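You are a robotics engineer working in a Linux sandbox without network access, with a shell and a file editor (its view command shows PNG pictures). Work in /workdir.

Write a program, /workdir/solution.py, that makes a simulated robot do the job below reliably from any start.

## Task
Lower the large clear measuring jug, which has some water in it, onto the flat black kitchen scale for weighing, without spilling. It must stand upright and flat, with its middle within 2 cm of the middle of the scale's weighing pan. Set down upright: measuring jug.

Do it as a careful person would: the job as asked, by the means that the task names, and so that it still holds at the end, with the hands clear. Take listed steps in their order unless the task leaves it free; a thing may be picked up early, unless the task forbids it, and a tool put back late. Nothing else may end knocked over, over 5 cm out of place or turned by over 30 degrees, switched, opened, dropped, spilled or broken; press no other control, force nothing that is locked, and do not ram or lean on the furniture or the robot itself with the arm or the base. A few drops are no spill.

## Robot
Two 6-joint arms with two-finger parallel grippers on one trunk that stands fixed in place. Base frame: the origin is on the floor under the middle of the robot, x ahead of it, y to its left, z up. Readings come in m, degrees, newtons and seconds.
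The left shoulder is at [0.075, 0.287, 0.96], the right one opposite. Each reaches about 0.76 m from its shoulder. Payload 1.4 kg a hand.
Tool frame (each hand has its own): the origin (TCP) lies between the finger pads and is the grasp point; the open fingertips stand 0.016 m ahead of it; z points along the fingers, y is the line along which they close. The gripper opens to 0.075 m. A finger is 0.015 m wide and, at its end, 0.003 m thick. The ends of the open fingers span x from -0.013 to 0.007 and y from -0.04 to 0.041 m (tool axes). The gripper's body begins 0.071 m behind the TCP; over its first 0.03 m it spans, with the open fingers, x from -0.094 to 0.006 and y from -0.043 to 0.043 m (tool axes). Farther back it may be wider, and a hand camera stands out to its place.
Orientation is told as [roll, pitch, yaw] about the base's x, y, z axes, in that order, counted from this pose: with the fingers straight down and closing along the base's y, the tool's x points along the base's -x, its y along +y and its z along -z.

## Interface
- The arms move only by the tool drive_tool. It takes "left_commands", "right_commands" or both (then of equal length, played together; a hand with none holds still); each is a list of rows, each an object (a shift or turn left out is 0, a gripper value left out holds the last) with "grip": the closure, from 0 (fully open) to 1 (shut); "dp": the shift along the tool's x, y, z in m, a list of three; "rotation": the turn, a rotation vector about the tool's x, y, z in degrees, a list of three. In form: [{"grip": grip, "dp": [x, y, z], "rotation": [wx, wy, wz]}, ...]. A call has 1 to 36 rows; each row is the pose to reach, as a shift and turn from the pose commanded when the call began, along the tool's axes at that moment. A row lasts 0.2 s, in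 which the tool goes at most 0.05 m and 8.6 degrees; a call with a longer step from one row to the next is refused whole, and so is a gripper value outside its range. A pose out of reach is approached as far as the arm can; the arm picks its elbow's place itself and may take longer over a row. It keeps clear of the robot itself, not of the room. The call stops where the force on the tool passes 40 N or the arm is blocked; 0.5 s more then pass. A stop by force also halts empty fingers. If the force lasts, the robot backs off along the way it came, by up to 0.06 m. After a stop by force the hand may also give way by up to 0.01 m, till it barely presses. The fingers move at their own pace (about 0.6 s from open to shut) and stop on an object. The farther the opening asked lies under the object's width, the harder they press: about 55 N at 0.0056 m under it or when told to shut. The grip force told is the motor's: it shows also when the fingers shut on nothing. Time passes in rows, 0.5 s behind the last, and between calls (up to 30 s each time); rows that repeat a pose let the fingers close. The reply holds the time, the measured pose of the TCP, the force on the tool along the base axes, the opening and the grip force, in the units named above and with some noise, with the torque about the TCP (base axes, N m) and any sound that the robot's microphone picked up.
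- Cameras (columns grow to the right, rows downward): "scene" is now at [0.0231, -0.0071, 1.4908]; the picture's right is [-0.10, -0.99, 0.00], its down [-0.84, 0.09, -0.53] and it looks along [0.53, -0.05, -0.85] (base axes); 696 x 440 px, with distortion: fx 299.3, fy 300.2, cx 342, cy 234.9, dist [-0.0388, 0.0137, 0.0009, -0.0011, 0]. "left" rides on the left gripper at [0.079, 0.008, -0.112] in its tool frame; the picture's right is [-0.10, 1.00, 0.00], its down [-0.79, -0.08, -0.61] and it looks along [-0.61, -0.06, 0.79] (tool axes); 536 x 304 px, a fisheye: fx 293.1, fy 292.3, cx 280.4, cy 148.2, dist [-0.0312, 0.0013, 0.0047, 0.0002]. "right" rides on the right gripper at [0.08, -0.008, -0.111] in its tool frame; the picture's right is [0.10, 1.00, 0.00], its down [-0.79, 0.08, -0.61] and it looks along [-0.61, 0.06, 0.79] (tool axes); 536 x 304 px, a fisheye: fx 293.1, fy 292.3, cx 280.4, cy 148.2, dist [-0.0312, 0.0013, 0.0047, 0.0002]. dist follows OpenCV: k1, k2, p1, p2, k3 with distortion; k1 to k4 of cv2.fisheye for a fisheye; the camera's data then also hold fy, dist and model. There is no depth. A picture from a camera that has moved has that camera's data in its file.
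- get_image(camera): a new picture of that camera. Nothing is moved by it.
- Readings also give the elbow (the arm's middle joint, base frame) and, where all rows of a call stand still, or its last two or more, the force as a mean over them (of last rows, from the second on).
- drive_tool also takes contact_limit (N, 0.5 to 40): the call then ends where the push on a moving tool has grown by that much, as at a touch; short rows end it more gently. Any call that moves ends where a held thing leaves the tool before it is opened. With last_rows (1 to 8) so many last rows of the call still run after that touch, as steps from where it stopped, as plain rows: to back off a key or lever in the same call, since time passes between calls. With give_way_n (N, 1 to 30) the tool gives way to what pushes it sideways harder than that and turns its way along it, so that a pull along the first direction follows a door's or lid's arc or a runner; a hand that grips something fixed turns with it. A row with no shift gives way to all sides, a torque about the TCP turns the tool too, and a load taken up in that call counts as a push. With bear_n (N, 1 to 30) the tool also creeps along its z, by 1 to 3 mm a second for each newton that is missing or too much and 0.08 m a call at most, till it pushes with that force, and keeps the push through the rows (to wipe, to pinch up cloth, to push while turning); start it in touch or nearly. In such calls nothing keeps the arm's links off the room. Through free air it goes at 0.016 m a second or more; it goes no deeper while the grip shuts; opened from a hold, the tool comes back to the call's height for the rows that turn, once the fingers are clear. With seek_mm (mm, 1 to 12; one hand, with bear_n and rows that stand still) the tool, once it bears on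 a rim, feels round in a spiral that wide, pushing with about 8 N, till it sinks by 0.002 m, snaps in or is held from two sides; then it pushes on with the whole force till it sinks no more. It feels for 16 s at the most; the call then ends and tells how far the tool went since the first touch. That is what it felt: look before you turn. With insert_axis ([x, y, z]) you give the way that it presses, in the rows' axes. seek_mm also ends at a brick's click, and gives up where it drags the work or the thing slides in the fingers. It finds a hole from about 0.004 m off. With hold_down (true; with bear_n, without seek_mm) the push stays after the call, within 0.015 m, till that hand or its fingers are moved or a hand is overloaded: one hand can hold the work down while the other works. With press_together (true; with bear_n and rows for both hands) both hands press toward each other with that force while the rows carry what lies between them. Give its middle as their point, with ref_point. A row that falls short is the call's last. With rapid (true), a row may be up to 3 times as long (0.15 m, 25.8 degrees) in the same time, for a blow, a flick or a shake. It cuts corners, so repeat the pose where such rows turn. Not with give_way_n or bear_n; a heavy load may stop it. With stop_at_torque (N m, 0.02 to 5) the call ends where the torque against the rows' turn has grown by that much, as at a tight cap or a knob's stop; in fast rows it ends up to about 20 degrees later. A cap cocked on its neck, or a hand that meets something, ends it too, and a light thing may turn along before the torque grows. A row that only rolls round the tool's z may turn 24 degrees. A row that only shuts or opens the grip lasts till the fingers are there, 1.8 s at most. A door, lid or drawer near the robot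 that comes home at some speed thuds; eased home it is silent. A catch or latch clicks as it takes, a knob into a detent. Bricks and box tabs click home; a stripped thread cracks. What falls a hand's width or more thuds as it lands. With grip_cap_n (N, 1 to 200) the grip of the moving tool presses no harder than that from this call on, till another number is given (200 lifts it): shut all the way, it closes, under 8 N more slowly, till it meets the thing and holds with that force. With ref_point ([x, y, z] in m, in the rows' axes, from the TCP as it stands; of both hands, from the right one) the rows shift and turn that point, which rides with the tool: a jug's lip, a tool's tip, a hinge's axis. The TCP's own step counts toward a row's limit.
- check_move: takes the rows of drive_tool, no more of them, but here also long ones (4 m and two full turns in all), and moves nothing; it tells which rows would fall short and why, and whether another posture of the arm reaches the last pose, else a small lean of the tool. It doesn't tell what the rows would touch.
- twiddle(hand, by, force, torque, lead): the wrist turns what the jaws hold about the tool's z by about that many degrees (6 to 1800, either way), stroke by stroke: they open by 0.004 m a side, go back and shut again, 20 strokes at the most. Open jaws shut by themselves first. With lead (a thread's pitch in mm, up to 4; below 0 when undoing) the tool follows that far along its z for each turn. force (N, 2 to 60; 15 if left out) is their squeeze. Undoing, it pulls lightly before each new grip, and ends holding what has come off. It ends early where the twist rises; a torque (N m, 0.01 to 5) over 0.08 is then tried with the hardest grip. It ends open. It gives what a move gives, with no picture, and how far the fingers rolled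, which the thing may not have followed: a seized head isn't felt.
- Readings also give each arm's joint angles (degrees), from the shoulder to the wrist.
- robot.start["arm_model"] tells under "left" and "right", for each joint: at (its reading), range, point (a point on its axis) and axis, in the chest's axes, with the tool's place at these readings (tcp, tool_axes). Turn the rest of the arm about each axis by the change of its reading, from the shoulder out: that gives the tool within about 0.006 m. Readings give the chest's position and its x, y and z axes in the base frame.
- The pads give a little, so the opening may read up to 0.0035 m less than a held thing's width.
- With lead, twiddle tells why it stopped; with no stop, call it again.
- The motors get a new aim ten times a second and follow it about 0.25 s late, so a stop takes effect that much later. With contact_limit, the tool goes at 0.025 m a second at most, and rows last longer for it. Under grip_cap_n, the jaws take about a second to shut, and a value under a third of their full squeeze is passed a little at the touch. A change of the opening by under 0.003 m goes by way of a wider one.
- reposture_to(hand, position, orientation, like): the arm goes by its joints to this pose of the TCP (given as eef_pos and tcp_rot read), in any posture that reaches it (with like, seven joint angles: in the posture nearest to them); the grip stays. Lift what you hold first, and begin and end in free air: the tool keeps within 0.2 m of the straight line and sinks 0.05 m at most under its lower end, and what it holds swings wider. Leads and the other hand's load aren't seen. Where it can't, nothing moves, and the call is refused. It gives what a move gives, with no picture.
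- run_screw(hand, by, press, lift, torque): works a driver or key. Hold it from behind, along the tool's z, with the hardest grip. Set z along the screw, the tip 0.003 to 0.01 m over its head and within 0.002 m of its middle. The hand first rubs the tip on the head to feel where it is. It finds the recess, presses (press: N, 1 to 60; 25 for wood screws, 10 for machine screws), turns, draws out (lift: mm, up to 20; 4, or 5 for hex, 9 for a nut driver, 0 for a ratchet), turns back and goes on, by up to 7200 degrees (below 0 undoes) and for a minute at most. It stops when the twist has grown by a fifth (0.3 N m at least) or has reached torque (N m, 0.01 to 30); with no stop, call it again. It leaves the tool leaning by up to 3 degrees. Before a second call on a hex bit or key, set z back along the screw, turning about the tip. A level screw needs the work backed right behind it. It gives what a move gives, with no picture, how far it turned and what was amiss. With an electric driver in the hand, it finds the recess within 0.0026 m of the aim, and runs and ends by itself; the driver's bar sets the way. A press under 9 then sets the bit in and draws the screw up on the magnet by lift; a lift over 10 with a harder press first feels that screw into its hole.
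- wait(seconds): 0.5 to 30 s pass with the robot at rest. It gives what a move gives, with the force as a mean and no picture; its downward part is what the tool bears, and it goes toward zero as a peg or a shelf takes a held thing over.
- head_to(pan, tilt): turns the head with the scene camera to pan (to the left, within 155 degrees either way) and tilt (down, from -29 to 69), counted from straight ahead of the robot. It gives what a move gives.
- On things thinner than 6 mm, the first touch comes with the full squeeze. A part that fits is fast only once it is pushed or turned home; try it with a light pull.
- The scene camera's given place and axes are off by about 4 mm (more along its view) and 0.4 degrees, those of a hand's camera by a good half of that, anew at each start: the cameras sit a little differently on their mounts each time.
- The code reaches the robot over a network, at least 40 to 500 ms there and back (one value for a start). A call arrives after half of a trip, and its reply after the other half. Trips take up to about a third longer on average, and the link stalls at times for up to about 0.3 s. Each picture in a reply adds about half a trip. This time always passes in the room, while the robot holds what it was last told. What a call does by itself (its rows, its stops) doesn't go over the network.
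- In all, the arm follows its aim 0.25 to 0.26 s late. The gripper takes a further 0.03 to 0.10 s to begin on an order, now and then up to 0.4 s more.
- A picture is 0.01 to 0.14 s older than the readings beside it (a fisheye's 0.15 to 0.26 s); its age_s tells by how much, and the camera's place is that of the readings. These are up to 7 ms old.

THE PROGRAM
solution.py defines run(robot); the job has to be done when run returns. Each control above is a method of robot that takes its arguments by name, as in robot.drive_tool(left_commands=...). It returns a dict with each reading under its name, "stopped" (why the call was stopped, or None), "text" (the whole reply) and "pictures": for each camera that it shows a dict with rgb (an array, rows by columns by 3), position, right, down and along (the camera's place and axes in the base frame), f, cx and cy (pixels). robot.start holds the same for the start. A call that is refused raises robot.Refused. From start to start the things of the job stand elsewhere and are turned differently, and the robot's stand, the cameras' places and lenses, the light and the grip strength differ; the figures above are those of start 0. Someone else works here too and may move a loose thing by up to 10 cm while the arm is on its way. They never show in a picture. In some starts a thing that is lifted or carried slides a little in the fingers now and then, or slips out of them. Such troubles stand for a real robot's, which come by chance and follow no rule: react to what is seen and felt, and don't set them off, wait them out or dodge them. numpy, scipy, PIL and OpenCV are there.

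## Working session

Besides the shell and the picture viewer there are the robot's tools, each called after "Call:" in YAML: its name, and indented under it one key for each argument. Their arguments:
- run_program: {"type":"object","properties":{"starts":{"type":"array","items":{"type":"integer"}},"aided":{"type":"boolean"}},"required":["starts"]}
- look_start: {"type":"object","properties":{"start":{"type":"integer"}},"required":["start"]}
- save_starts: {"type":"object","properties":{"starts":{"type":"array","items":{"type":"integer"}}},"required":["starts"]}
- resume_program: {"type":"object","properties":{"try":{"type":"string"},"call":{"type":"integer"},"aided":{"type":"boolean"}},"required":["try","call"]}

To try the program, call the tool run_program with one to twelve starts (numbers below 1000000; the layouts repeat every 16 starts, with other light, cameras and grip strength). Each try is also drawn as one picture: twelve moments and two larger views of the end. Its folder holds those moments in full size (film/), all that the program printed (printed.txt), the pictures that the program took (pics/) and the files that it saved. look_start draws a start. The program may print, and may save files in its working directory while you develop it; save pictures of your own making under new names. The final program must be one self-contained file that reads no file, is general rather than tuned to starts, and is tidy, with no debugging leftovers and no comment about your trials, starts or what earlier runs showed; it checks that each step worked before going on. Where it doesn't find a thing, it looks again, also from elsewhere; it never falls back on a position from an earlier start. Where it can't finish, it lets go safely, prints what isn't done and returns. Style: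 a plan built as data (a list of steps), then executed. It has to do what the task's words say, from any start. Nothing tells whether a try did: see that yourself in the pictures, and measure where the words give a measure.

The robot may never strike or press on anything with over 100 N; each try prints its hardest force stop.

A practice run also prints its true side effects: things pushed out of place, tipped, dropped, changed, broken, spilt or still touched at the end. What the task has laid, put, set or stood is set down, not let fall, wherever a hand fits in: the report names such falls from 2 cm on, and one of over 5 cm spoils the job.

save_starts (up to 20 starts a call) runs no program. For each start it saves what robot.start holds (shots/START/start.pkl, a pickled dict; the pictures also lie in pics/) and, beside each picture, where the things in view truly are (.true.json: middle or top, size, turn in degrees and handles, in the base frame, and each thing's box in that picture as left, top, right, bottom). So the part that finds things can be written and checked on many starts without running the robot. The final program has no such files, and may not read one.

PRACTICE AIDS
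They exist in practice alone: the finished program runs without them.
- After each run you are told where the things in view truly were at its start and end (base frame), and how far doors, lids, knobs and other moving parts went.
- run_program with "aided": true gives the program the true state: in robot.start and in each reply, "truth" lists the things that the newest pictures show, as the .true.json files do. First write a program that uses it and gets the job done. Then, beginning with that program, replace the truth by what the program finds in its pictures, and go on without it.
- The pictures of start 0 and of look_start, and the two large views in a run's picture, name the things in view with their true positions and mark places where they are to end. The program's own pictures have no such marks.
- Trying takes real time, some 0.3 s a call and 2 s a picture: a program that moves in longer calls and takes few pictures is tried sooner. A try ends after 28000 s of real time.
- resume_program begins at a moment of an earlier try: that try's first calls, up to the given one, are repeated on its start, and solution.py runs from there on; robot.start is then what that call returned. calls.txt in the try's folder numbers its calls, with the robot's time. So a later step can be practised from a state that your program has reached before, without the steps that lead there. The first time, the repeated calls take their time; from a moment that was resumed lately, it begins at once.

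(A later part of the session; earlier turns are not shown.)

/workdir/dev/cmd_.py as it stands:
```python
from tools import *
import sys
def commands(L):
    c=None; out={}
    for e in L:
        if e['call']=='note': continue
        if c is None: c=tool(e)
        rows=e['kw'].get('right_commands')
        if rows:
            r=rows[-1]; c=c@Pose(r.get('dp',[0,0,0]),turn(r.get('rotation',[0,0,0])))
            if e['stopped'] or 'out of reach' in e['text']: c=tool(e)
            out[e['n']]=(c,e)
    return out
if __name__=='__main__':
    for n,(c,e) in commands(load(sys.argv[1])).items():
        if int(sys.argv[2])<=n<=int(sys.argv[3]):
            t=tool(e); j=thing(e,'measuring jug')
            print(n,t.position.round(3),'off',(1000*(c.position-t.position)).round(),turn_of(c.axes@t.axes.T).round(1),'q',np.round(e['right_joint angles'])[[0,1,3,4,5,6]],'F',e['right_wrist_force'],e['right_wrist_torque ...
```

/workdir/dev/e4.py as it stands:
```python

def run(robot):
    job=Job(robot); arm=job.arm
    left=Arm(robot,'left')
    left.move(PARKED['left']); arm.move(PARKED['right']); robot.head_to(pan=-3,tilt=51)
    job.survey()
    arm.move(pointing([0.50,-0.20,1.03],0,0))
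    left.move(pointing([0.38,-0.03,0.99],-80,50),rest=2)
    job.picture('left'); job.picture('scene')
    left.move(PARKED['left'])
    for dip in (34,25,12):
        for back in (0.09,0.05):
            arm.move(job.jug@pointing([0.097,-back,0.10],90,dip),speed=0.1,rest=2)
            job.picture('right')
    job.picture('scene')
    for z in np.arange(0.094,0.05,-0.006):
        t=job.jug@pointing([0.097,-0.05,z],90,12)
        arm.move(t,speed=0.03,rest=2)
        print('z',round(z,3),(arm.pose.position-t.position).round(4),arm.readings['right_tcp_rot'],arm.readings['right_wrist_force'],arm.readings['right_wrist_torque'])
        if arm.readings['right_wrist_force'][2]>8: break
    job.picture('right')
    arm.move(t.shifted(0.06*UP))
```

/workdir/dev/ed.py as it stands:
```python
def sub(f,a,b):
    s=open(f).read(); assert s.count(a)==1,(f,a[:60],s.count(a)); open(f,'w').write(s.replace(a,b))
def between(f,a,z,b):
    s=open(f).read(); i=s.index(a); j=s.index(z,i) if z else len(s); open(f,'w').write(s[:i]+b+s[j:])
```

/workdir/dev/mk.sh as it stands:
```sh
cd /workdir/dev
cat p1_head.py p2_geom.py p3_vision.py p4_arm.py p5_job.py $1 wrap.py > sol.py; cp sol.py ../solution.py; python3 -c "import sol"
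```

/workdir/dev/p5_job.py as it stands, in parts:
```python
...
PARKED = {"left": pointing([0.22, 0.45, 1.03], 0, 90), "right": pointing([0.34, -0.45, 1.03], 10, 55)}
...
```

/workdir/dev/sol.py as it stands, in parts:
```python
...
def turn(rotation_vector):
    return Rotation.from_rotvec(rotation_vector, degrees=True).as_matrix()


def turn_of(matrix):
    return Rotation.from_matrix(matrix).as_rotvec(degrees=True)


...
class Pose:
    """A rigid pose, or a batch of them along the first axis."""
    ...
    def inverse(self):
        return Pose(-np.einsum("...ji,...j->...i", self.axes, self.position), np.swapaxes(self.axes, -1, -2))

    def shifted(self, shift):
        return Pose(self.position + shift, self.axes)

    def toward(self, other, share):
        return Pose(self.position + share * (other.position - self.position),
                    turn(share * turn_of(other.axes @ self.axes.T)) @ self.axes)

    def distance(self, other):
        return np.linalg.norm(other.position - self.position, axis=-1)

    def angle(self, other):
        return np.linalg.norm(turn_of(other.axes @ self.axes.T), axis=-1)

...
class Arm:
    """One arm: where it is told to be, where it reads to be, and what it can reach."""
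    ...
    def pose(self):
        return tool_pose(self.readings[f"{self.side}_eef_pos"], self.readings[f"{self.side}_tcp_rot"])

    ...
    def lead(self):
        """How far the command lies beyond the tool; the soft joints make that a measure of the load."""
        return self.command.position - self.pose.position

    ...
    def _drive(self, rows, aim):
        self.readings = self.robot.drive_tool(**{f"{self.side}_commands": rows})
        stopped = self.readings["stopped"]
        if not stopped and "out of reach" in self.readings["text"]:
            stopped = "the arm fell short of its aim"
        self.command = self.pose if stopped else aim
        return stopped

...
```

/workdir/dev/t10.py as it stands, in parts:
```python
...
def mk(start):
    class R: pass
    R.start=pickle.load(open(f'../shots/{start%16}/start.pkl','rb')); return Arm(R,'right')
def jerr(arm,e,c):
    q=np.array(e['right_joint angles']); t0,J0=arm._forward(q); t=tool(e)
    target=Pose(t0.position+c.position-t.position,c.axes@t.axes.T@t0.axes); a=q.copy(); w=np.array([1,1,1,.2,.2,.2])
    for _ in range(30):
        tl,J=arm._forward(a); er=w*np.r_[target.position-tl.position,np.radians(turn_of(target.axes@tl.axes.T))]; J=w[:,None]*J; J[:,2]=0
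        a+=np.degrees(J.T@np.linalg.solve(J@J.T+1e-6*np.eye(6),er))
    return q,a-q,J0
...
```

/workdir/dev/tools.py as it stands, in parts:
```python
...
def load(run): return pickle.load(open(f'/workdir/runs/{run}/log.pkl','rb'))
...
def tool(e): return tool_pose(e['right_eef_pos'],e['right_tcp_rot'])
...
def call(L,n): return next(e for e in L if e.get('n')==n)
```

```bash
cd /workdir/dev; python3 tr.py 016_start4 20 42; echo ...; python3 tr.py 016_start4 68 106 | grep -v 'follow\|sight'
```

```text
20 630 -183 885 d7 |off 44 -268 227 , 3 -34 9 |g 30.7 |jug 653 -98 852 -90 0 
21 647 -182 885 d8 |off 40 -266 237 , 3 -34 9 |g 30.7 |jug 653 -98 852 -90 0 
  # sight 0 1 0 0 0 -1 0.16561703 0.3 0.93
  # grip miss 1 0 -1
  # == pinch the handle
23 647 -181 884 d8 |off 40 -267 237 , 3 -34 9 |g 10.6 |jug 653 -100 852 -89 0 
24 647 -181 884 d8 |off 40 -267 237 , 3 -34 9 |g 10.2 |jug 653 -100 853 -89 0 
  # sight 1 -3 1 0 0 1 0.20822856 0.39 0.56
  # follow 0 -2 0 1.46
  # == lift the jug
27 648 -181 885 d8 |off 35 -268 243 , 3 -34 9 |g 10.2 |jug 653 -100 852 -89 0 
28 647 -182 886 d8 |off 32 -268 248 , 3 -34 9 |g 10.2 |jug 652 -101 853 -89 1 
29 646 -181 888 d9 |off 28 -269 254 , 3 -36 9 |g 10.2 |jug 651 -102 854 -89 1 
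30 646 -182 889 d9 |off 25 -269 260 , 4 -37 9 |g 10.2 |jug 650 -102 854 -89 2 
31 646 -182 890 d9 |off 22 -268 267 , 5 -38 9 |g 10.2 |jug 650 -102 854 -89 2 
32 645 -183 891 d9 |off 19 -267 274 , 6 -39 9 |g 10.2 |jug 649 -102 854 -89 2 
33 645 -181 891 d9 |off 16 -268 281 , 7 -41 9 |g 10.2 |jug 649 -103 854 -89 2 
34 645 -182 892 d9 |off 14 -267 288 , 7 -42 10 |g 10.2 |jug 649 -103 855 -88 2 
35 646 -183 893 d9 |off 10 -265 294 , 8 -43 10 |g 9.9 |jug 646 -104 855 -86 3 
36 645 -182 891 d9 |off 0 0 0 , 0 0 0 |g 9.9 |jug 644 -104 856 -85 3 stopped in row 3 (right hand): the arm was blocked; the comm
  # == clear the head camera's view
37 645 -182 890 d9 |off 0 1 -3 , 0 0 0 |g 9.9 |jug 644 -104 856 -85 3 
38 646 -183 893 d9 |off -1 1 -5 , 0 0 0 |g 15.8 |jug 646 -105 852 -78 0 
39 646 -183 892 d9 |off -1 1 -5 , 0 0 0 |g 30.7 |jug 646 -105 852 -78 0 
40 612 -183 886 d9 |off -1 0 7 , 0 -1 0 |g 30.7 |jug 646 -105 852 -78 0 
41 582 -182 914 d16 |off -1 -1 -1 , 0 1 0 |g 30.7 |jug 646 -105 852 -78 0 
42 579 -182 983 d47 |off 2 -1 -4 , 0 1 0 |g 30.7 |jug 646 -105 852 -78 0 
...
68 657 -185 888 d10 |off 1 1 13 , 0 -1 0 |g 10.2 |jug 645 -108 854 -77 1 
69 657 -187 888 d10 |off 2 4 21 , 0 -2 0 |g 10.2 |jug 644 -108 854 -77 2 
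70 656 -184 890 d10 |off 4 4 27 , 1 -4 1 |g 10.2 |jug 644 -109 854 -77 2 
71 657 -185 890 d10 |off 6 4 35 , 2 -5 1 |g 10.2 |jug 644 -109 854 -76 2 
72 657 -185 892 d9 |off 7 5 41 , 2 -6 1 |g 10.2 |jug 642 -110 855 -75 2 
73 657 -185 894 d9 |off 8 6 47 , 3 -7 1 |g 9.9 |jug 638 -111 856 -72 3 
74 656 -185 895 d10 |off 10 7 54 , 4 -8 0 |g 9.9 |jug 635 -111 856 -71 4 
75 656 -184 896 d10 |off 12 6 61 , 4 -9 0 |g 9.9 |jug 635 -111 857 -71 4 
76 655 -185 908 d8 |off 7 6 57 , 4 -8 0 |g 9.9 |jug 635 -111 869 -71 3 
77 650 -186 919 d8 |off 7 6 54 , 4 -8 0 |g 9.9 |jug 630 -112 880 -71 3 
  # held 623 -105 814 tilt 0.6 err -5 -7 6
  # == carry the jug over the pan
80 660 -140 932 d8 |off 12 7 45 , 4 -7 0 |g 9.9 |jug 642 -68 892 -73 4 
  # slide 1 -5 2 -4 -1 0
  # held 630 -63 827 tilt 3.4 err -6 -5 8
83 670 -99 914 d6 |off 12 8 52 , 6 -9 0 |g 9.9 |jug 656 -26 872 -74 4 
  # held 645 -20 809 tilt 2.2 err -9 -5 9
86 687 -56 922 d4 |off 8 8 50 , 6 -7 0 |g 9.9 |jug 678 17 879 -77 5 
  # held 666 24 819 tilt 1.6 err -12 -7 12
89 702 -12 918 d4 |off 8 9 52 , 7 -7 0 |g 9.9 |jug 696 62 875 -78 4 
  # held 685 68 815 tilt 0.7 err -10 -7 12
92 717 37 919 d3 |off 4 7 44 , 7 -6 0 |g 9.9 |jug 715 110 875 -80 5 
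  # held 704 114 816 tilt 1.5 err -12 -10 14
95 718 52 917 d4 |off 3 8 38 , 6 -5 0 |g 9.9 |jug 718 125 875 -81 4 
  # held 706 129 816 tilt 1.3 err -13 -10 13
  # == lower the jug onto the pan
98 722 54 916 d4 |off 2 7 32 , 5 -4 0 |g 9.9 |jug 719 126 874 -82 4 
99 723 55 915 d4 |off 0 5 24 , 3 -3 0 |g 9.9 |jug 719 127 874 -82 4 
100 721 54 914 d3 |off 0 4 17 , 1 -2 1 |g 9.6 |jug 719 127 874 -82 4 
101 721 54 915 d4 |off -1 3 8 , 1 -1 0 |g 9.6 |jug 718 126 874 -81 4 
102 722 53 915 d4 |off -2 1 -3 , 0 0 0 |g 9.6 |jug 718 126 874 -81 3 
  # == let go of the handle
103 722 53 905 d5 |off -1 1 7 , 1 0 0 |g 15.8 |jug 720 125 870 -81 0 
104 723 54 918 d4 |off -2 0 -6 , 0 0 0 |g 30.7 |jug 722 125 870 -79 0 
105 690 50 914 d4 |off -2 2 4 , 0 0 0 |g 30.7 |jug 722 125 870 -79 0 
106 662 51 936 d11 |off -4 0 2 , 0 1 0 |g 30.7 |jug 722 125 870 -79 0 
  # == take the hands clear
  # == clear the head camera's view
  # == clear the head camera's view
  # == clear the head camera's view
  # == clear the head camera's view
  # == clear the head camera's view
  # == let go and stand back
```

```bash
cd /workdir/dev; python3 - <<'E'
from ed import *
sub('cmd_.py',"        if c is None: c=tool(e)\n","        if c is None:\n            c=tool(e)\n            if 'right_commands' in e['kw']: c=PARKED['right']; continue\n")
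E
python3 cmd_.py 016_start4 27 36;  python3 cmd_.py 016_start4 72 77; python3 cmd_.py 016_start1 30 33; python3 - <<'E'
from tools import *
L=load('016_start4'); e=call(L,36); print(e['kw'],e['text'][:900]); print(call(L,35)['time'])
L=load('012_start4'); e=call(L,27); print(e['kw'],e['text'][:300]); print(call(L,26)['time'])
E
```

```text
27 [ 0.648 -0.181  0.885] off [ 1. -3.  3.] [-0.4  0.3 -0.4] q [ 15.  44. 108. -54. 104.   1.] F [0.3, -0.1, -3.7] [0.11, -0.25, -0.08] ([0.653, -0.1, 0.852], 0)
28 [ 0.647 -0.182  0.886] off [ 1. -2.  9.] [-0.3 -0.3 -0.4] q [ 15.  43. 108. -53. 104.   1.] F [1.2, 1.0, -3.4] [0.04, -0.39, -0.1] ([0.652, -0.101, 0.853], 1)
29 [ 0.646 -0.181  0.888] off [ 3. -2. 16.] [ 0.1 -1.6 -0.4] q [ 15.  43. 108. -52. 104.   1.] F [-0.5, 0.3, -2.4] [0.02, -0.18, -0.09] ([0.651, -0.102, 0.854], 1)
30 [ 0.646 -0.182  0.889] off [ 4. -1. 22.] [ 0.8 -2.9 -0.5] q [ 15.  42. 108. -51. 104.   1.] F [1.3, 1.4, -5.7] [-0.1, -0.24, -0.05] ([0.65, -0.102, 0.854], 2)
31 [ 0.646 -0.182  0.89 ] off [ 6. -0. 30.] [ 1.5 -4.2 -0.6] q [ 15.  42. 108. -51. 104.   1.] F [3.1, 1.2, -6.2] [-0.09, -0.18, -0.1] ([0.65, -0.102, 0.854], 2)
32 [ 0.645 -0.183  0.891] off [ 8.  1. 37.] [ 2.2 -5.5 -0.5] q [ 15.  42. 108. -51. 104.   1.] F [8.6, 2.7, -6.9] [-0.16, 0.03, -0.01] ([0.649, -0.102, 0.854], 2)
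33 [ 0.645 -0.181  0.891] off [10.  1. 45.] [ 3.  -6.9 -0.6] q [ 15.  42. 108. -51. 104.   1.] F [1.3, 0.2, -5.0] [-0.2, -0.19, -0.02] ([0.649, -0.103, 0.854], 2)
34 [ 0.645 -0.182  0.892] off [12.  2. 52.] [ 3.8 -8.2 -0.4] q [ 15.  42. 108. -51. 104.   1.] F [2.4, 0.8, -6.8] [-0.24, -0.08, 0.0] ([0.649, -0.103, 0.855], 2)
35 [ 0.646 -0.183  0.893] off [14.  4. 58.] [ 4.4 -9.2 -0.2] q [ 15.  42. 108. -51. 104.   1.] F [-1.3, 0.3, -7.4] [-0.39, -0.05, 0.0] ([0.646, -0.104, 0.855], 3)
36 [ 0.645 -0.182  0.891] off [0. 0. 0.] [0. 0. 0.] q [ 15.  42. 108. -51. 105.   1.] F [0.3, 0.5, -1.2] [0.0, -0.1, -0.02] ([0.644, -0.104, 0.856], 3)
72 [ 0.657 -0.185  0.892] off [ 7.  5. 41.] [ 2.4 -5.8  0.6] q [ 10.  43. 106. -49.  88.  -3.] F [4.1, 0.0, -4.9] [-0.23, -0.1, -0.05] ([0.642, -0.11, 0.855], 2)
73 [ 0.657 -0.185  0.894] off [ 8.  6. 47.] [ 3.  -6.5  0.7] q [ 10.  43. 106. -49.  88.  -3.] F [6.1, 1.3, -6.3] [-0.31, -0.16, -0.03] ([0.638, -0.111, 0.856], 3)
74 [ 0.656 -0.185  0.895] off [10.  7. 54.] [ 3.6 -7.6  0.5] q [ 10.  42. 106. -48.  87.  -3.] F [2.6, 0.7, -7.5] [-0.35, -0.21, -0.04] ([0.635, -0.111, 0.856], 4)
75 [ 0.656 -0.184  0.896] off [12.  6. 61.] [ 4.  -8.7  0.5] q [ 10.  42. 106. -48.  88.  -2.] F [0.8, -0.2, -8.3] [-0.46, -0.16, 0.03] ([0.635, -0.111, 0.857], 4)
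76 [ 0.655 -0.185  0.908] off [ 7.  6. 57.] [ 4.  -8.4  0.5] q [ 10.  41. 107. -49.  88.  -2.] F [6.2, 1.3, -7.4] [-0.46, -0.1, -0.03] ([0.635, -0.111, 0.869], 3)
77 [ 0.65  -0.186  0.919] off [ 7.  6. 54.] [ 4.  -7.8  0.5] q [ 10.  38. 108. -49.  88.  -2.] F [5.4, 1.0, -7.5] [-0.4, -0.21, 0.0] ([0.63, -0.112, 0.88], 3)
30 [ 0.464 -0.166  0.872] off [16. 11. 37.] [ 5.2 -7.  -0.3] q [ 25.  17. 147. -54. 110.   7.] F [-2.6, -1.5, -6.6] [-0.31, -0.12, 0.02] ([0.469, -0.087, 0.856], 3)
31 [ 0.464 -0.164  0.873] off [19. 12. 45.] [ 6.3 -8.5 -0.3] q [ 26.  17. 147. -54. 110.   7.] F [-0.3, 0.0, -6.7] [-0.44, 0.01, 0.04] ([0.469, -0.086, 0.856], 3)
32 [ 0.467 -0.162  0.877] off [20. 12. 48.] [ 7.  -8.9 -0.4] q [ 26.  16. 147. -54. 110.   7.] F [-0.5, -1.2, -6.9] [-0.43, 0.03, 0.01] ([0.473, -0.085, 0.861], 2)
33 [ 0.474 -0.161  0.895] off [14. 10. 38.] [ 5.4 -7.3 -0. ] q [ 25.  14. 146. -54. 110.   8.] F [2.5, 2.1, -7.7] [-0.24, -0.17, 0.02] ([0.472, -0.082, 0.875], 1)
{'right_commands': [{'dp': [-0.00262637385643405, 0.0007917199834582278, 0.0005299956505370185], 'rotation': [-0.10398879635067962, -0.3372976918428034, 0.20401389944670364]}, {'dp': [-0.005252747712867989, 0.0015834399669164556, 0.00105999130107437], 'rotation': [-0.20797759270135935, -0.6745953836856066, 0.4080277988934072]}, {'dp': [-0.00787912156930215, 0.0023751599503746834, 0.0015899869516113885], 'rotation': [-0.311966389052039, -1.0118930755284103, 0.6120416983401109]}]} time: 61.7
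left_eef_pos: [0.2187, 0.4547, 1.0314]
left_tcp_rot: [0.6, -0.2, 0.3]
left_wrist_force: [0.4, 0.4, 0.0]
left_wrist_torque: [-0.01, -0.02, 0.0]
left_finger_gap: 0.0749
left_grip_force: 0.1
left_joint angles: [-37.2, -3.2, 0.0, 95.9, 86.7, 90.4, -36.9]
left_elbow: [0.064, 0.303, 1.2243]
right_eef_pos: [0.6451, -0.182, 0.8908]
right_tcp_rot: [-9.9, -80.6, 10.7]
right_wrist_force: [0.3, 0.5, -1.2]
right_wrist_torque: [0.0, -0.1, -0.02]
right_finger_gap: 0.0099
right_grip_force: 54.0
right_joint angles: [15.4, 42.1, 0.0, 108.1, -50.6, 104.6, 0.8]
right_elbow: [0.2501, -0.248, 1.156]
right joints allow a turn about the tool's z of: [110.0, -120.0]
chest position: [-0.0001, -0.0001, 0.96]
chest axes: [[1.0, 0.0, 0.0], [0.0, 1.0, 0.0], [0.0, 0.0, 1.0]]
head pan, tilt: [-3.0, 51.0]
stops so far: 1
stopped in row 3 (right hand): the arm was blocked; the commanded pose is now the measure
59.6
{'right_commands': [{'dp': [-0.004727546830078588, 0.0008019292573998582, 0.0007896900882875535], 'rotation': [-0.03104053742270534, -0.7672739119531158, 0.42295533948549247]}, {'dp': [-0.009455093660157288, 0.0016038585147996887, 0.001579380176575107], 'rotation': [-0.06208107484541074, -1.5345478239062316, 0.8459106789709846]}, {'dp': [-0.014182640490235987, 0.002405787772199519, 0.0023690702648624384], 'rotation': [-0.09312161226811613, -2.3018217358593467, 1.268866018456477]}, {'dp': [-0.018910187320314686, 0.003207717029599322, 0.003158760353150103], 'rotation': [-0.12416214969082148, -3.0690956478124636, 1.6918213579419694]}, {'dp': [-0.018910187320314686, 0.003207717029599322, 0.003158760353150103], 'rotation': [-0.12416214969082148, -3.0690956478124636, 1.6918213579419694]}]} time: 42.3
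left_eef_pos: [0.2163, 0.4495, 1.0311]
left_tcp_rot: [0.5, 0.1, 0.2]
left_wrist_force: [-0.5, 0.0, -0.1]
left_wrist_torque: [0.0, -0.01, 0.0]
left_finger_gap: 0.0749
left_grip_force: 0.0
left_joint angles: [-36.4, -4.0, 0.0, 96.8, 87.0, 90.5, -36.3]
left_elbow: [0.0611, 0.3009, 1.2232]
ri
39.9
```

```bash
cd /workdir/dev; cat t10.py; ls ../runs/013_start4 ../runs/014_start4 ../runs/015_start4; cut -c1-220 ../runs/013_start4/trace.txt | head -30; cut -c1-220 ../runs/015_start4/trace.txt; cat e4.py | tail -15 | cut -c1-200
```

```text
from cmd_ import *
def mk(start):
    class R: pass
    R.start=pickle.load(open(f'../shots/{start%16}/start.pkl','rb')); return Arm(R,'right')
def jerr(arm,e,c):
    q=np.array(e['right_joint angles']); t0,J0=arm._forward(q); t=tool(e)
    target=Pose(t0.position+c.position-t.position,c.axes@t.axes.T@t0.axes); a=q.copy(); w=np.array([1,1,1,.2,.2,.2])
    for _ in range(30):
        tl,J=arm._forward(a); er=w*np.r_[target.position-tl.position,np.radians(turn_of(target.axes@tl.axes.T))]; J=w[:,None]*J; J[:,2]=0
        a+=np.degrees(J.T@np.linalg.solve(J@J.T+1e-6*np.eye(6),er))
    return q,a-q,J0
if __name__=='__main__':
  np.set_printoptions(precision=1)
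  for run,lo,hi in (('012_start4',15,26),('012_start13',23,49),('009_start4',36,56)):
    arm=mk(int(run.split('start')[1])); last=None
    for n,(c,e) in commands(load(run)).items():
        q,d,J=jerr(arm,e,c)
        if lo<=n<=hi:
            W=np.r_[e['right_wrist_force'],e['right_wrist_torque']]; k=[1,3,4,6]
            print(n,'dq',(q-last)[k],'err',d[k],'tau',(J.T@W)[k],'lever',(J[2,k]*1000).round(),'norm',round(1000*c.distance(tool(e))))
        last=q
../runs/013_start4:
calls.txt
film
film.png
printed.txt
solution.py

../runs/014_start4:
calls.txt
film
film.png
printed.txt
solution.py

../runs/015_start4:
calls.txt
film
film.png
log.pkl
printed.txt
solution.py
trace.txt
  1 r 41.1 [0.6522, -0.1825, 0.9012] [-15.7, -77.3, 15.3] F [-2.3, -0.4, -7.0] g 0.0099 46.7 ([0.649, -0.105, 0.861], -85.0, 6) 
lift [ 0.652 -0.182  0.901] [16.  6. 68.] 11.9
  2 r 42.9 [0.6496, -0.1826, 0.8962] [-17.2, -76.1, 16.7] F [-1.2, 0.3, -0.4] g 0.0099 47.2 ([0.647, -0.106, 0.859], -85.0, 7) stopped in row 2 (right hand): the arm was blocked; the commanded pose is now the measured on
SETBACK stopped in row 2 (right hand): the arm was blocked; the commanded pose is now the measured one
end [ 0.65  -0.183  0.896] [0. 0. 0.] 0.0
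    left.move(pointing([0.38,-0.03,0.99],-80,50),rest=2)
    job.picture('left'); job.picture('scene')
    left.move(PARKED['left'])
    for dip in (34,25,12):
        for back in (0.09,0.05):
            arm.move(job.jug@pointing([0.097,-back,0.10],90,dip),speed=0.1,rest=2)
            job.picture('right')
    job.picture('scene')
    for z in np.arange(0.094,0.05,-0.006):
        t=job.jug@pointing([0.097,-0.05,z],90,12)
        arm.move(t,speed=0.03,rest=2)
        print('z',round(z,3),(arm.pose.position-t.position).round(4),arm.readings['right_tcp_rot'],arm.readings['right_wrist_force'],arm.readings['right_wrist_torque'])
        if arm.readings['right_wrist_force'][2]>8: break
    job.picture('right')
    arm.move(t.shifted(0.06*UP))cut: ../runs/013_start4/trace.txt: No such file or directory
```

```bash
cd /workdir/dev; cut -c1-200 ../runs/013_start4/printed.txt | head -40; tail -22 ../runs/013_start4/solution.py | cut -c1-220; echo; cut -c1-200 ../runs/014_start4/printed.txt | head -40; tail -22 ../runs/014_start4/solution.py | cut -c1-220
```

```text
[0.6501, -0.1829, 0.8997] [-15.4, -76.7, 15.2] -7.7 0.86 7 None
[0.6489, -0.1828, 0.901] [-15.5, -76.3, 15.3] -7.5 0.861 7 None
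[0.6491, -0.1834, 0.9053] [-15.6, -76.3, 15.4] -7.8 0.865 7 None
[0.649, -0.1838, 0.9089] [-15.6, -76.4, 15.4] -7.2 0.869 7 None
[0.6481, -0.184, 0.912] [-15.6, -76.3, 15.4] -6.7 0.872 7 None
[0.6477, -0.1836, 0.9152] [-15.6, -76.1, 15.5] -7.8 0.875 7 None
[0.6476, -0.1831, 0.9217] [-15.7, -76.3, 15.5] -7.7 0.881 7 None
[0.6472, -0.1835, 0.9249] [-15.7, -76.3, 15.5] -7.4 0.885 7 None
[0.6464, -0.184, 0.9288] [-15.7, -76.2, 15.5] -7.9 0.889 7 None
[0.6461, -0.1841, 0.9323] [-15.7, -76.1, 15.5] -8.6 0.892 7 None
[0.6467, -0.1834, 0.9369] [-15.7, -76.1, 15.6] -7.1 0.897 7 None
[0.6463, -0.1831, 0.9417] [-15.7, -76.4, 15.6] -7.2 0.902 7 None

def run(robot):
    for i in range(12):
        r=robot.drive_tool(right_commands=[{"dp":[-0.004,0,-0.0007]}]*2)
        j=[t for t in r["truth"] if "jug" in t["name"]][0]
        print(r["right_eef_pos"],r["right_tcp_rot"],r["right_wrist_force"][2],j["centre"][2],j["tilt"],r["stopped"])
        if r["stopped"]: break

[0, 0, 0] [0, -1.5, 0.8] 41.4 [0.6527, -0.1829, 0.9029] [-43.6, 105.8, 0.0] -5.2 0.864 5 
[0, 0, 0] [0, -1.5, 0.8] 42.8 [0.6539, -0.1824, 0.9076] [-45.7, 106.2, 0.0] -3.0 0.869 4 
[0, 0, 0] [0, -1.5, 0.8] 44.3 [0.6541, -0.183, 0.9115] [-48.3, 106.2, 0.2] -2.5 0.874 3 
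[0, 0, 0] [0, -1.5, 0.8] 45.9 [0.6555, -0.1821, 0.911] [-51.6, 106.3, 0.7] -3.6 0.874 3 
[-0.019, 0, -0.003] [0, 0, 0] 47.7 [0.6508, -0.1843, 0.9158] [-50.0, 106.2, 0.7] -6.5 0.878 3 
[0.019, 0, 0.003] [0, 0, 0] 49.6 [0.6509, -0.1831, 0.9029] [-51.3, 106.2, 0.7] -1.9 0.866 3 
[-0.03, 0, -0.005] [0, 0, 0] 51.3 [0.6503, -0.1835, 0.9297] [-48.5, 106.2, 0.7] -6.9 0.892 3 
import numpy as np
def run(robot):
    def go(dp,rot,n):
        r=robot.drive_tool(right_commands=[{"dp":(np.array(dp)*min(1,(i+1)/n)).tolist(),"rotation":(np.array(rot)*min(1,(i+1)/n)).tolist()} for i in range(n+1)])
        j=[t for t in r["truth"] if "jug" in t["name"]][0]
        print(dp,rot,r["time"],r["right_eef_pos"],r["right_joint angles"][4:],r["right_wrist_force"][2],j["centre"][2],j["tilt"],(r["stopped"] or "")[:18])
        return r["stopped"]
    for a in [([0,0,0],[0,-1.5,0.8],2)]*4+[([-0.019,0,-0.003],[0,0,0],4),([0.019,0,0.003],[0,0,0],4),([-0.03,0,-0.005],[0,0,0],3)]:
        if go(*a): break
```

```bash
cd /workdir/dev; cat > t19.py <<'E'
from t10 import *
import os
np.set_printoptions(precision=1)
R=[]
for run in sorted(os.listdir('../runs')):
    if run[:3] not in sys.argv[1:]: continue
    L=load(run); arm=mk(int(run.split('start')[1])); prev=None
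    for n,(c,e) in commands(L).items():
        st=e['stopped'] or ''
        if 'blocked' in st:
            k=int(st.split('row ')[1].split()[0]); r=e['kw']['right_commands'][k-1]; cc=prev[0]@Pose(r['dp'],turn(r['rotation'])); ee=prev[1]
        else: cc,ee=c,e
        d=cc.distance(tool(ee))
        if d>0.057:
            q,dq,J=jerr(arm,ee,cc); print(run,n,'B' if 'blocked' in st else ' ',len(e['kw']['right_commands']),round(1000*d),round(float(cc.angle(tool(ee))),1),dq[[0,1,3,4,5,6]],'moved',round(1000*tool(e).distance(tool(prev[1]))),'dt %.1f'%(e['time']-prev[1]['time']))
        prev=(c,e)
E
python3 t19.py 009 012 016
```

```text
009_start1 51   5 72 11.1 [ 3.4  3.1  1.5  1.3 -5.   2.7] moved 3 dt 2.1
009_start10 56   5 58 9.6 [ 0.  -1.  -2.7 -6.  -0.1  0.6] moved 48 dt 2.2
009_start4 44   5 58 9.9 [-0.2 -2.5 -1.2 -6.2 -1.8  0.3] moved 44 dt 1.9
009_start4 47   6 58 9.7 [-0.  -1.4 -2.3 -6.3 -0.9  0.5] moved 47 dt 3.3
009_start6 44   5 58 9.6 [ 0.2 -1.3 -2.3 -6.2 -0.2  0.4] moved 46 dt 1.9
009_start6 47   5 61 10.0 [ 0.2 -1.4 -2.2 -6.4  0.2  0.2] moved 47 dt 3.1
012_start13 25   6 57 9.3 [ 0.  -2.5 -1.6 -5.2 -1.2  2.9] moved 13 dt 1.9
012_start13 26   4 59 9.7 [-0.  -2.5 -1.6 -5.7 -1.3  3. ] moved 12 dt 1.6
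012_start13 27   2 59 9.8 [-0.  -2.4 -1.5 -5.9 -1.4  2.8] moved 4 dt 1.2
012_start4 26   5 62 10.0 [-0.1 -2.8 -1.5 -5.2  0.1  1.5] moved 3 dt 1.9
012_start4 27 B 5 82 13.5 [ 0.1 -3.2 -2.4 -7.1  0.2  2.3] moved 2 dt 2.4
016_start4 35   3 60 10.2 [-0.1 -2.4 -1.6 -5.5 -0.   1.9] moved 2 dt 1.5
016_start4 36 B 3 68 11.4 [-0.  -2.8 -2.  -5.8 -0.2  2.3] moved 3 dt 2.1
016_start4 75   3 63 9.6 [ 0.  -2.9 -1.4 -5.2 -0.6  2.3] moved 1 dt 1.5
016_start4 76   3 58 9.3 [ 0.1 -3.1 -0.2 -5.8 -0.5  2.4] moved 12 dt 1.5
```

```bash
cd /workdir/dev; python3 - <<'E'
from cmd_ import *
L=load('016_start4'); C=commands(L); c=C[33][0]; g=tool(C[24][1])
open('e6.py','w').write(f'''

def run(robot):
    arm=Arm(robot,'right'); arm.command=Pose({c.position.tolist()},{c.axes.tolist()})
    G=Pose({g.position.tolist()},{g.axes.tolist()})
    rng=np.random.default_rng(1); D=[]
    def go(c,n,still=0):
        c0,p0,q0=arm.command,arm.pose,arm.readings['right_joint angles']; t0=arm.readings['time']
        st=[c0.inverse()@c0.toward(c,min(1,(i+1)/n)) for i in range(n+still)]
        s=arm._drive([dict(dp=x.position.tolist(),rotation=turn_of(x.axes).tolist()) for x in st],c)
        P=lambda p:(p.position,p.axes)
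        D.append(dict(c0=P(c0),c=P(c),p0=P(p0),p=P(arm.pose),q0=q0,q=arm.readings['right_joint angles'],n=n,still=still,s=s,dt=arm.readings['time']-t0,F=arm.readings['right_wrist_force'])); return s
    for i in range(170):
        if arm.gap<0.005: break
        if arm.pose.position[2]>G.position[2]+0.04 or arm.lead[2]<0.02:
            go(G,8); go(Pose(G.position+[0.008,0,0.05],turn([3,-6,0])@G.axes),6); continue
        dz=rng.choice([0,0.003,0.005,0.008,0.012]); dp=rng.choice([0,0.5,1,1.5])
        go(Pose(arm.command.position+[0.2*dz,0,dz],turn([0.5*dp,-dp,0])@arm.command.axes),int(rng.integers(1,5)),int(rng.choice([0,0,3,8])))
    import pickle; pickle.dump(D,open('D.pkl','wb'))
''')
E
sh mk.sh e6.py
```

```text
(no output)
```

Call:
resume_program:
  try: "016_start4"
  call: 33

```text
start 4: the program ran to its end; ended at 473 s after 196 calls; force stops 0; side effects: jug is still touched; picture: runs/017_start4/film.png
truly, at the start (base frame, m): measuring jug middle [0.653, -0.098, 0.852], turned -90.0 degrees; kitchen scale pan top [0.698, 0.13, 0.798], turned -90.0 degrees; kitchen scale tare button middle [0.594, 0.075, 0.799], slid to -0.0 (shut 0.0, open 0.002); kitchen scale middle [0.68, 0.13, 0.789], turned -90.0 degrees
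truly, at the end (base frame, m): measuring jug middle [0.647, -0.107, 0.867], turned -83.0 degrees; kitchen scale pan top [0.698, 0.13, 0.798], turned -90.0 degrees; wax pick middle [0.837, -0.187, 0.79], turned 99.0 degrees; kitchen scale tare button middle [0.594, 0.075, 0.799], slid to -0.0 (shut 0.0, open 0.002); ribbon bow middle [0.934, -0.203, 0.789], turned to -4.5 degrees (shut -9.0, open 60.0); christmas card middle [0.928, -0.262, 0.786], turned -103.0 degrees; card front middle [0.929, -0.263, 0.788], turned to -0.0 degrees (shut 0.0, open 172.0); ribbon bow middle [0.938, -0.233, 0.792], turned to 0.0 degrees (shut -4.0, open 60.0); kitchen scale middle [0.68, 0.13, 0.789], turned -90.0 degrees; pick cap middle [0.891, -0.43, 0.791], turned 69.0 degrees; tweezer grip middle [0.936, -0.396, 0.796], turned to -0.0 degrees (shut 0.0, open 4.0); tweezers middle [0.938, -0.389, 0.791], turned -99.0 degrees; nozzle cap middle [0.978, -0.347, 0.811], turned -10.0 degrees; glue bottle middle [0.98, -0.419, 0.811], turned 0.0 degrees; pointed paper snowflake middle [0.858, -0.53, 0.786], turned -82.0 degrees; sequin box middle [1.027, -0.383, 0.791], turned -92.0 degrees
truly, parts that move: kitchen scale tare button slides from 0 (shut) to 2 (open) mm: -0 at the start, -0 to -0 on the way, -0 at the end; card front turns from 0 (shut) to 172 (open) degrees: -0 at the start, -0 to -0 on the way, -0 at the end; tweezer grip turns from 0 (shut) to 4 (open) degrees: -0 at the start, -0 to -0 on the way, -0 at the end; ribbon bow turns from -9 (shut) to 60 (open) degrees: -4.5 at the start, -4.5 to -4.5 on the way, -4.5 at the end; ribbon bow turns from -4 (shut) to 60 (open) degrees: 0 at the start, 0 to 0 on the way, 0 at the end
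```

```bash
cd /workdir/dev; cat > t20.py <<'E'
from t10 import *
np.set_printoptions(precision=1)
D=pickle.load(open('../runs/017_start4/D.pkl','rb')); arm=mk(4)
R=[]
for d in D:
    c0,c,p0,p=[Pose(*d[k]) for k in ('c0','c','p0','p')]
    e=dict(right_eef_pos=p0.position,right_tcp_rot=Rotation.from_matrix(p0.axes*[-1,1,-1]).as_euler('xyz',degrees=True)); e['right_joint angles']=d['q0']
    dq=jerr(arm,e,c)[1]
    R.append((bool(d['s']),1000*c0.distance(p0),1000*c.distance(p0),1000*c.distance(p),c0.angle(p0),c.angle(p0),c.angle(p),1000*(p.position-p0.position)[2],d['n'],d['still'],(d['s'] or '')[11:17],dq[[1,3,4,6]]))
print(sum(r[0] for r in R),len(R))
f=lambda r:print('B' if r[0] else ' ','lead %.0f>%.0f>%.0f rot %.1f>%.1f>%.1f dz %.1f rows %d+%d'%r[1:10],r[10],r[11])
for r in R:
    if r[0]: f(r)
for r in sorted([r for r in R if not r[0] and r[1]>45],key=lambda r:-r[3])[:14]: f(r)
print()
for r in sorted([r for r in R if not r[0] and r[1]>45],key=lambda r:-r[6])[:10]: f(r)
E
python3 t20.py
```

```text
11 196
B lead 71>76>102 rot 11.8>12.9>18.6 dz -25.2 rows 4+8 row 12 [-3.  -2.2 -6.7  3. ]
B lead 34>37>49 rot 5.0>6.1>8.5 dz -11.5 rows 4+0 row 4  [-1.7 -0.9 -3.2  1.3]
B lead 53>65>86 rot 8.7>10.4>15.1 dz -20.3 rows 2+0 row 2  [-2.6 -2.4 -4.6  2.3]
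B lead 42>54>81 rot 6.6>8.3>14.1 dz -25.7 rows 2+8 row 10 [-2.3 -2.1 -3.3  1.8]
B lead 31>31>46 rot 4.3>5.4>8.1 dz -13.6 rows 2+0 row 2  [-1.4 -0.4 -3.2  1.1]
B lead 53>61>74 rot 8.3>10.0>12.8 dz -12.1 rows 2+0 row 2  [-2.7 -1.5 -5.1  2.1]
B lead 57>69>89 rot 8.6>10.3>15.5 dz -18.6 rows 2+3 row 5  [-3.  -2.8 -3.8  2.2]
B lead 36>42>71 rot 5.4>5.9>12.2 dz -28.0 rows 1+0 row 1  [-2.2 -1.3 -2.1  1. ]
B lead 36>44>69 rot 5.7>6.9>12.0 dz -23.6 rows 3+0 row 3  [-1.6 -2.1 -2.6  1.6]
B lead 43>55>75 rot 6.4>7.5>12.9 dz -18.3 rows 3+0 row 3  [-2.8 -2.5 -1.6  1.7]
B lead 40>45>74 rot 5.1>6.8>13.0 dz -27.4 rows 2+0 row 2  [-2.  -1.7 -2.6  1.4]
  lead 70>75>73 rot 12.4>12.4>12.2 dz 1.9 rows 3+3  [-3.1 -2.3 -6.1  2.7]
  lead 68>73>71 rot 11.8>12.9>12.4 dz 1.9 rows 2+8  [-2.7 -2.  -7.2  2.9]
  lead 62>74>71 rot 11.1>12.8>12.3 dz 3.1 rows 4+3  [-3.  -1.8 -7.2  2.5]
  lead 73>86>71 rot 12.2>12.7>11.8 dz 13.9 rows 2+0  [-4.  -3.2 -4.5  2.8]
  lead 70>82>70 rot 11.7>11.7>11.7 dz 11.0 rows 3+0  [-4.  -3.3 -3.5  2.7]
  lead 71>74>70 rot 12.4>13.5>12.4 dz 4.1 rows 4+8  [-2.5 -1.9 -8.1  2.9]
  lead 71>83>70 rot 12.3>12.9>11.8 dz 13.4 rows 2+8  [-3.8 -2.8 -5.3  2.6]
  lead 69>82>70 rot 12.2>12.2>11.7 dz 11.4 rows 2+0  [-3.7 -3.3 -4.3  2.7]
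  lead 70>70>69 rot 11.8>12.3>12.2 dz 0.2 rows 1+0  [-2.4 -2.  -7.   2.7]
  lead 64>69>68 rot 10.7>11.8>11.8 dz 0.4 rows 2+0  [-2.8 -1.9 -6.2  2.8]
  lead 56>64>64 rot 10.5>10.5>10.7 dz 0.1 rows 2+8  [-2.9 -1.7 -5.   2.5]
  lead 55>63>62 rot 10.1>11.2>11.1 dz 0.8 rows 1+0  [-2.5 -1.2 -6.8  2.1]
  lead 54>59>57 rot 8.0>9.1>8.6 dz 2.6 rows 1+0  [-2.7 -2.2 -3.5  2.1]
  lead 55>58>56 rot 10.4>11.5>10.5 dz 2.8 rows 4+0  [-1.8 -0.9 -7.9  2.6]

  lead 71>74>70 rot 12.4>13.5>12.4 dz 4.1 rows 4+8  [-2.5 -1.9 -8.1  2.9]
  lead 68>73>71 rot 11.8>12.9>12.4 dz 1.9 rows 2+8  [-2.7 -2.  -7.2  2.9]
  lead 62>74>71 rot 11.1>12.8>12.3 dz 3.1 rows 4+3  [-3.  -1.8 -7.2  2.5]
  lead 70>70>69 rot 11.8>12.3>12.2 dz 0.2 rows 1+0  [-2.4 -2.  -7.   2.7]
  lead 70>75>73 rot 12.4>12.4>12.2 dz 1.9 rows 3+3  [-3.1 -2.3 -6.1  2.7]
  lead 73>86>71 rot 12.2>12.7>11.8 dz 13.9 rows 2+0  [-4.  -3.2 -4.5  2.8]
  lead 71>83>70 rot 12.3>12.9>11.8 dz 13.4 rows 2+8  [-3.8 -2.8 -5.3  2.6]
  lead 64>69>68 rot 10.7>11.8>11.8 dz 0.4 rows 2+0  [-2.8 -1.9 -6.2  2.8]
  lead 69>82>70 rot 12.2>12.2>11.7 dz 11.4 rows 2+0  [-3.7 -3.3 -4.3  2.7]
  lead 70>82>70 rot 11.7>11.7>11.7 dz 11.0 rows 3+0  [-4.  -3.3 -3.5  2.7]
```

```bash
cd /workdir/dev; cat > t20.py <<'E'
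from t10 import *
np.set_printoptions(precision=1)
D=pickle.load(open('../runs/017_start4/D.pkl','rb')); arm=mk(4); L=[e for e in load('017_start4') if e['call']=='drive_tool']
R=[]; T=Pose(*D[0]['c0'])
import collections
print(collections.Counter(l[:60] for e in L for l in e['text'].split('\n') if not l.startswith(('time','left','right','chest','head','stops'))).most_common(12))
for i,d in enumerate(D):
    c0,c,p0,p=[Pose(*d[k]) for k in ('c0','c','p0','p')]
    T0=T; T=T@c0.inverse()@c
    R.append((bool(d['s']),i,1000*T0.distance(p0),1000*T.distance(p0),1000*T.distance(p),T0.angle(p0),T.angle(p0),T.angle(p),1000*p.distance(p0),p.angle(p0),d['n'],d['still'],d['dt']-0.2*(d['n']+d['still']),np.linalg.norm(d['F']),np.linalg.norm(L[i]['right_wrist_torque'])))
    if d['s']: T=p0.shifted(0.5*(c.position-c0.position))
f=lambda r:print('B' if r[0] else ' ','%d lead %.0f>%.0f>%.0f rot %.1f>%.1f>%.1f mv %.1f %.1f rows %d+%d t%.1f F%.1f T%.2f'%r[1:])
for r in R[:75]:
    if r[2]>40 and r[3]>40 or r[0]: f(r)
print(np.percentile([r[-2] for r in R if not r[0] and r[4]>55],[0,25,50,75,90,100]),np.percentile([r[-2] for r in R if not r[0] and 35<r[4]<55],[0,25,50,75,90,100]))
E
python3 t20.py
```

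```text
[('stopped in row 2 (right hand): the arm was blocked; the comm', 4), ('stopped in row 3 (right hand): the arm was blocked; the comm', 2), ('stopped in row 12 (right hand): the arm was blocked; the com', 1), ('stopped in row 4 (right hand): the arm was blocked; the comm', 1), ('stopped in row 10 (right hand): the arm was blocked; the com', 1), ('stopped in row 5 (right hand): the arm was blocked; the comm', 1), ('stopped in row 1 (right hand): the arm was blocked; the comm', 1)]
  0 lead 46>51>51 rot 7.5>8.6>8.5 mv 0.9 0.2 rows 4+8 t1.0 F5.8 T0.30
  1 lead 51>51>50 rot 8.5>8.5>8.5 mv 0.1 0.0 rows 4+8 t0.8 F5.7 T0.28
  2 lead 50>54>53 rot 8.5>9.1>8.9 mv 1.1 0.4 rows 4+0 t0.9 F4.9 T0.30
  3 lead 53>56>55 rot 8.9>10.6>10.1 mv 1.6 0.5 rows 2+0 t0.9 F5.3 T0.40
  4 lead 55>63>62 rot 10.1>11.2>11.1 mv 0.9 0.1 rows 1+0 t0.9 F7.2 T0.43
  5 lead 62>74>71 rot 11.1>12.8>12.3 mv 3.4 0.5 rows 4+3 t0.9 F7.8 T0.45
  6 lead 71>83>70 rot 12.3>12.9>11.8 mv 13.7 1.1 rows 2+8 t0.9 F7.9 T0.44
  7 lead 70>70>69 rot 11.8>12.3>12.2 mv 0.2 0.1 rows 1+0 t0.9 F6.4 T0.47
  8 lead 69>82>70 rot 12.2>12.2>11.7 mv 12.2 0.5 rows 2+0 t0.9 F8.6 T0.43
  9 lead 70>82>70 rot 11.7>11.7>11.7 mv 11.8 0.1 rows 3+0 t0.9 F9.8 T0.40
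  10 lead 70>50>6 rot 11.7>1.8>0.7 mv 44.9 2.0 rows 8+0 t0.9 F6.5 T0.19
  12 lead 43>43>44 rot 6.9>8.6>8.3 mv 1.2 0.3 rows 1+0 t0.9 F5.5 T0.38
  13 lead 44>49>49 rot 8.3>8.9>8.9 mv 0.6 0.0 rows 1+8 t0.9 F4.9 T0.34
  14 lead 49>57>55 rot 8.9>10.6>10.4 mv 1.2 0.2 rows 1+3 t0.9 F6.3 T0.38
  15 lead 55>58>56 rot 10.4>11.5>10.5 mv 3.0 1.0 rows 4+0 t0.9 F3.8 T0.48
  16 lead 56>64>64 rot 10.5>10.5>10.7 mv 0.7 0.2 rows 2+8 t0.9 F6.7 T0.38
  17 lead 64>69>68 rot 10.7>11.8>11.8 mv 0.5 0.1 rows 2+0 t0.9 F7.0 T0.44
  18 lead 68>73>71 rot 11.8>12.9>12.4 mv 2.1 0.5 rows 2+8 t0.9 F6.9 T0.48
  19 lead 71>74>70 rot 12.4>13.5>12.4 mv 4.4 1.1 rows 4+8 t0.9 F6.4 T0.49
  20 lead 70>75>73 rot 12.4>12.4>12.2 mv 2.0 0.2 rows 3+3 t0.9 F8.0 T0.44
  21 lead 73>86>71 rot 12.2>12.7>11.8 mv 14.7 1.0 rows 2+0 t0.9 F7.2 T0.47
B 22 lead 71>76>102 rot 11.8>12.9>18.6 mv 26.1 5.7 rows 4+8 t1.4 F0.8 T0.11
B 25 lead 62>65>77 rot 10.7>11.8>14.2 mv 12.1 2.4 rows 4+0 t1.4 F1.4 T0.12
  28 lead 57>60>60 rot 8.6>10.3>10.3 mv 1.2 0.1 rows 3+3 t0.9 F7.8 T0.44
  29 lead 60>68>66 rot 10.3>11.5>10.7 mv 2.5 0.7 rows 4+8 t0.8 F7.3 T0.46
  30 lead 66>66>66 rot 10.7>10.7>10.7 mv 0.3 0.0 rows 3+8 t0.9 F7.7 T0.44
  31 lead 66>66>61 rot 10.7>11.9>10.7 mv 4.8 1.2 rows 4+8 t0.9 F6.6 T0.47
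  32 lead 61>73>68 rot 10.7>10.7>10.9 mv 4.7 0.2 rows 3+8 t0.9 F8.1 T0.44
  33 lead 68>71>69 rot 10.9>10.9>11.0 mv 2.8 0.1 rows 2+0 t0.9 F10.4 T0.44
  34 lead 69>72>66 rot 11.0>12.6>11.1 mv 5.8 1.6 rows 3+8 t0.9 F6.2 T0.49
B 35 lead 66>78>100 rot 11.1>12.8>17.5 mv 21.4 4.7 rows 2+0 t1.4 F1.0 T0.23
  38 lead 66>74>67 rot 10.2>10.7>10.2 mv 7.2 0.5 rows 4+0 t0.9 F12.1 T0.45
  39 lead 67>80>71 rot 10.2>11.4>11.0 mv 8.2 0.4 rows 2+3 t0.9 F8.0 T0.42
  40 lead 71>76>71 rot 11.0>12.7>11.3 mv 5.5 1.4 rows 4+0 t0.9 F9.3 T0.45
  41 lead 71>76>71 rot 11.3>11.3>10.9 mv 5.0 0.4 rows 3+3 t0.9 F7.1 T0.42
  42 lead 71>83>76 rot 10.9>12.6>11.7 mv 7.7 0.9 rows 4+8 t0.9 F7.5 T0.44
  45 lead 65>77>66 rot 10.0>10.0>9.9 mv 11.6 0.2 rows 1+0 t0.9 F7.9 T0.42
  46 lead 66>69>64 rot 9.9>11.6>10.5 mv 4.6 1.1 rows 4+0 t0.9 F4.7 T0.46
  47 lead 64>69>67 rot 10.5>11.6>11.0 mv 2.5 0.6 rows 4+0 t0.9 F8.6 T0.48
  48 lead 67>72>69 rot 11.0>12.2>11.3 mv 3.1 0.9 rows 2+8 t0.9 F6.1 T0.47
B 49 lead 69>81>108 rot 11.3>13.0>18.8 mv 26.9 5.8 rows 2+8 t1.4 F2.2 T0.18
B 52 lead 64>64>79 rot 10.1>11.3>13.9 mv 14.7 2.7 rows 2+0 t1.4 F1.4 T0.17
  55 lead 55>63>62 rot 8.9>10.5>10.3 mv 1.5 0.3 rows 4+0 t0.9 F6.7 T0.39
  56 lead 62>74>67 rot 10.3>11.9>11.0 mv 6.8 1.0 rows 2+0 t0.9 F9.1 T0.45
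B 57 lead 67>75>88 rot 11.0>12.7>15.5 mv 12.9 2.8 rows 2+0 t1.4 F0.8 T0.13
  60 lead 60>60>60 rot 9.1>9.6>9.6 mv 0.2 0.1 rows 4+0 t0.9 F6.6 T0.40
  61 lead 60>60>57 rot 9.6>10.7>9.8 mv 3.2 1.0 rows 3+0 t0.9 F10.2 T0.43
  62 lead 57>62>62 rot 9.8>10.3>10.3 mv 0.8 0.0 rows 3+0 t0.9 F7.5 T0.45
  63 lead 62>70>66 rot 10.3>10.9>10.4 mv 3.7 0.5 rows 3+0 t0.9 F8.1 T0.45
  64 lead 66>74>67 rot 10.4>10.4>10.4 mv 7.5 0.1 rows 2+3 t0.9 F7.7 T0.43
  65 lead 67>75>71 rot 10.4>11.0>10.7 mv 4.2 0.3 rows 1+3 t0.9 F8.0 T0.46
  66 lead 71>76>73 rot 10.7>11.9>11.4 mv 2.7 0.5 rows 1+0 t0.9 F8.8 T0.49
B 67 lead 73>86>105 rot 11.4>13.1>18.3 mv 19.9 5.2 rows 2+3 t1.4 F1.6 T0.24
  70 lead 61>61>55 rot 9.8>11.5>9.9 mv 5.6 1.6 rows 2+0 t0.9 F4.8 T0.56
  71 lead 55>68>61 rot 9.9>11.0>10.1 mv 6.1 0.9 rows 4+0 t0.9 F8.8 T0.44
  72 lead 61>70>64 rot 10.1>11.8>10.8 mv 5.5 1.0 rows 1+0 t0.9 F6.6 T0.48
  73 lead 64>64>61 rot 10.8>11.3>10.6 mv 3.4 0.8 rows 2+0 t0.9 F5.8 T0.50
  74 lead 61>73>65 rot 10.6>11.1>10.3 mv 8.1 0.8 rows 4+8 t0.9 F8.1 T0.47
[ 3.8  6.6  7.7  8.4  9.4 12.2] [3.1 4.7 5.4 5.7 5.8 6.3]
```

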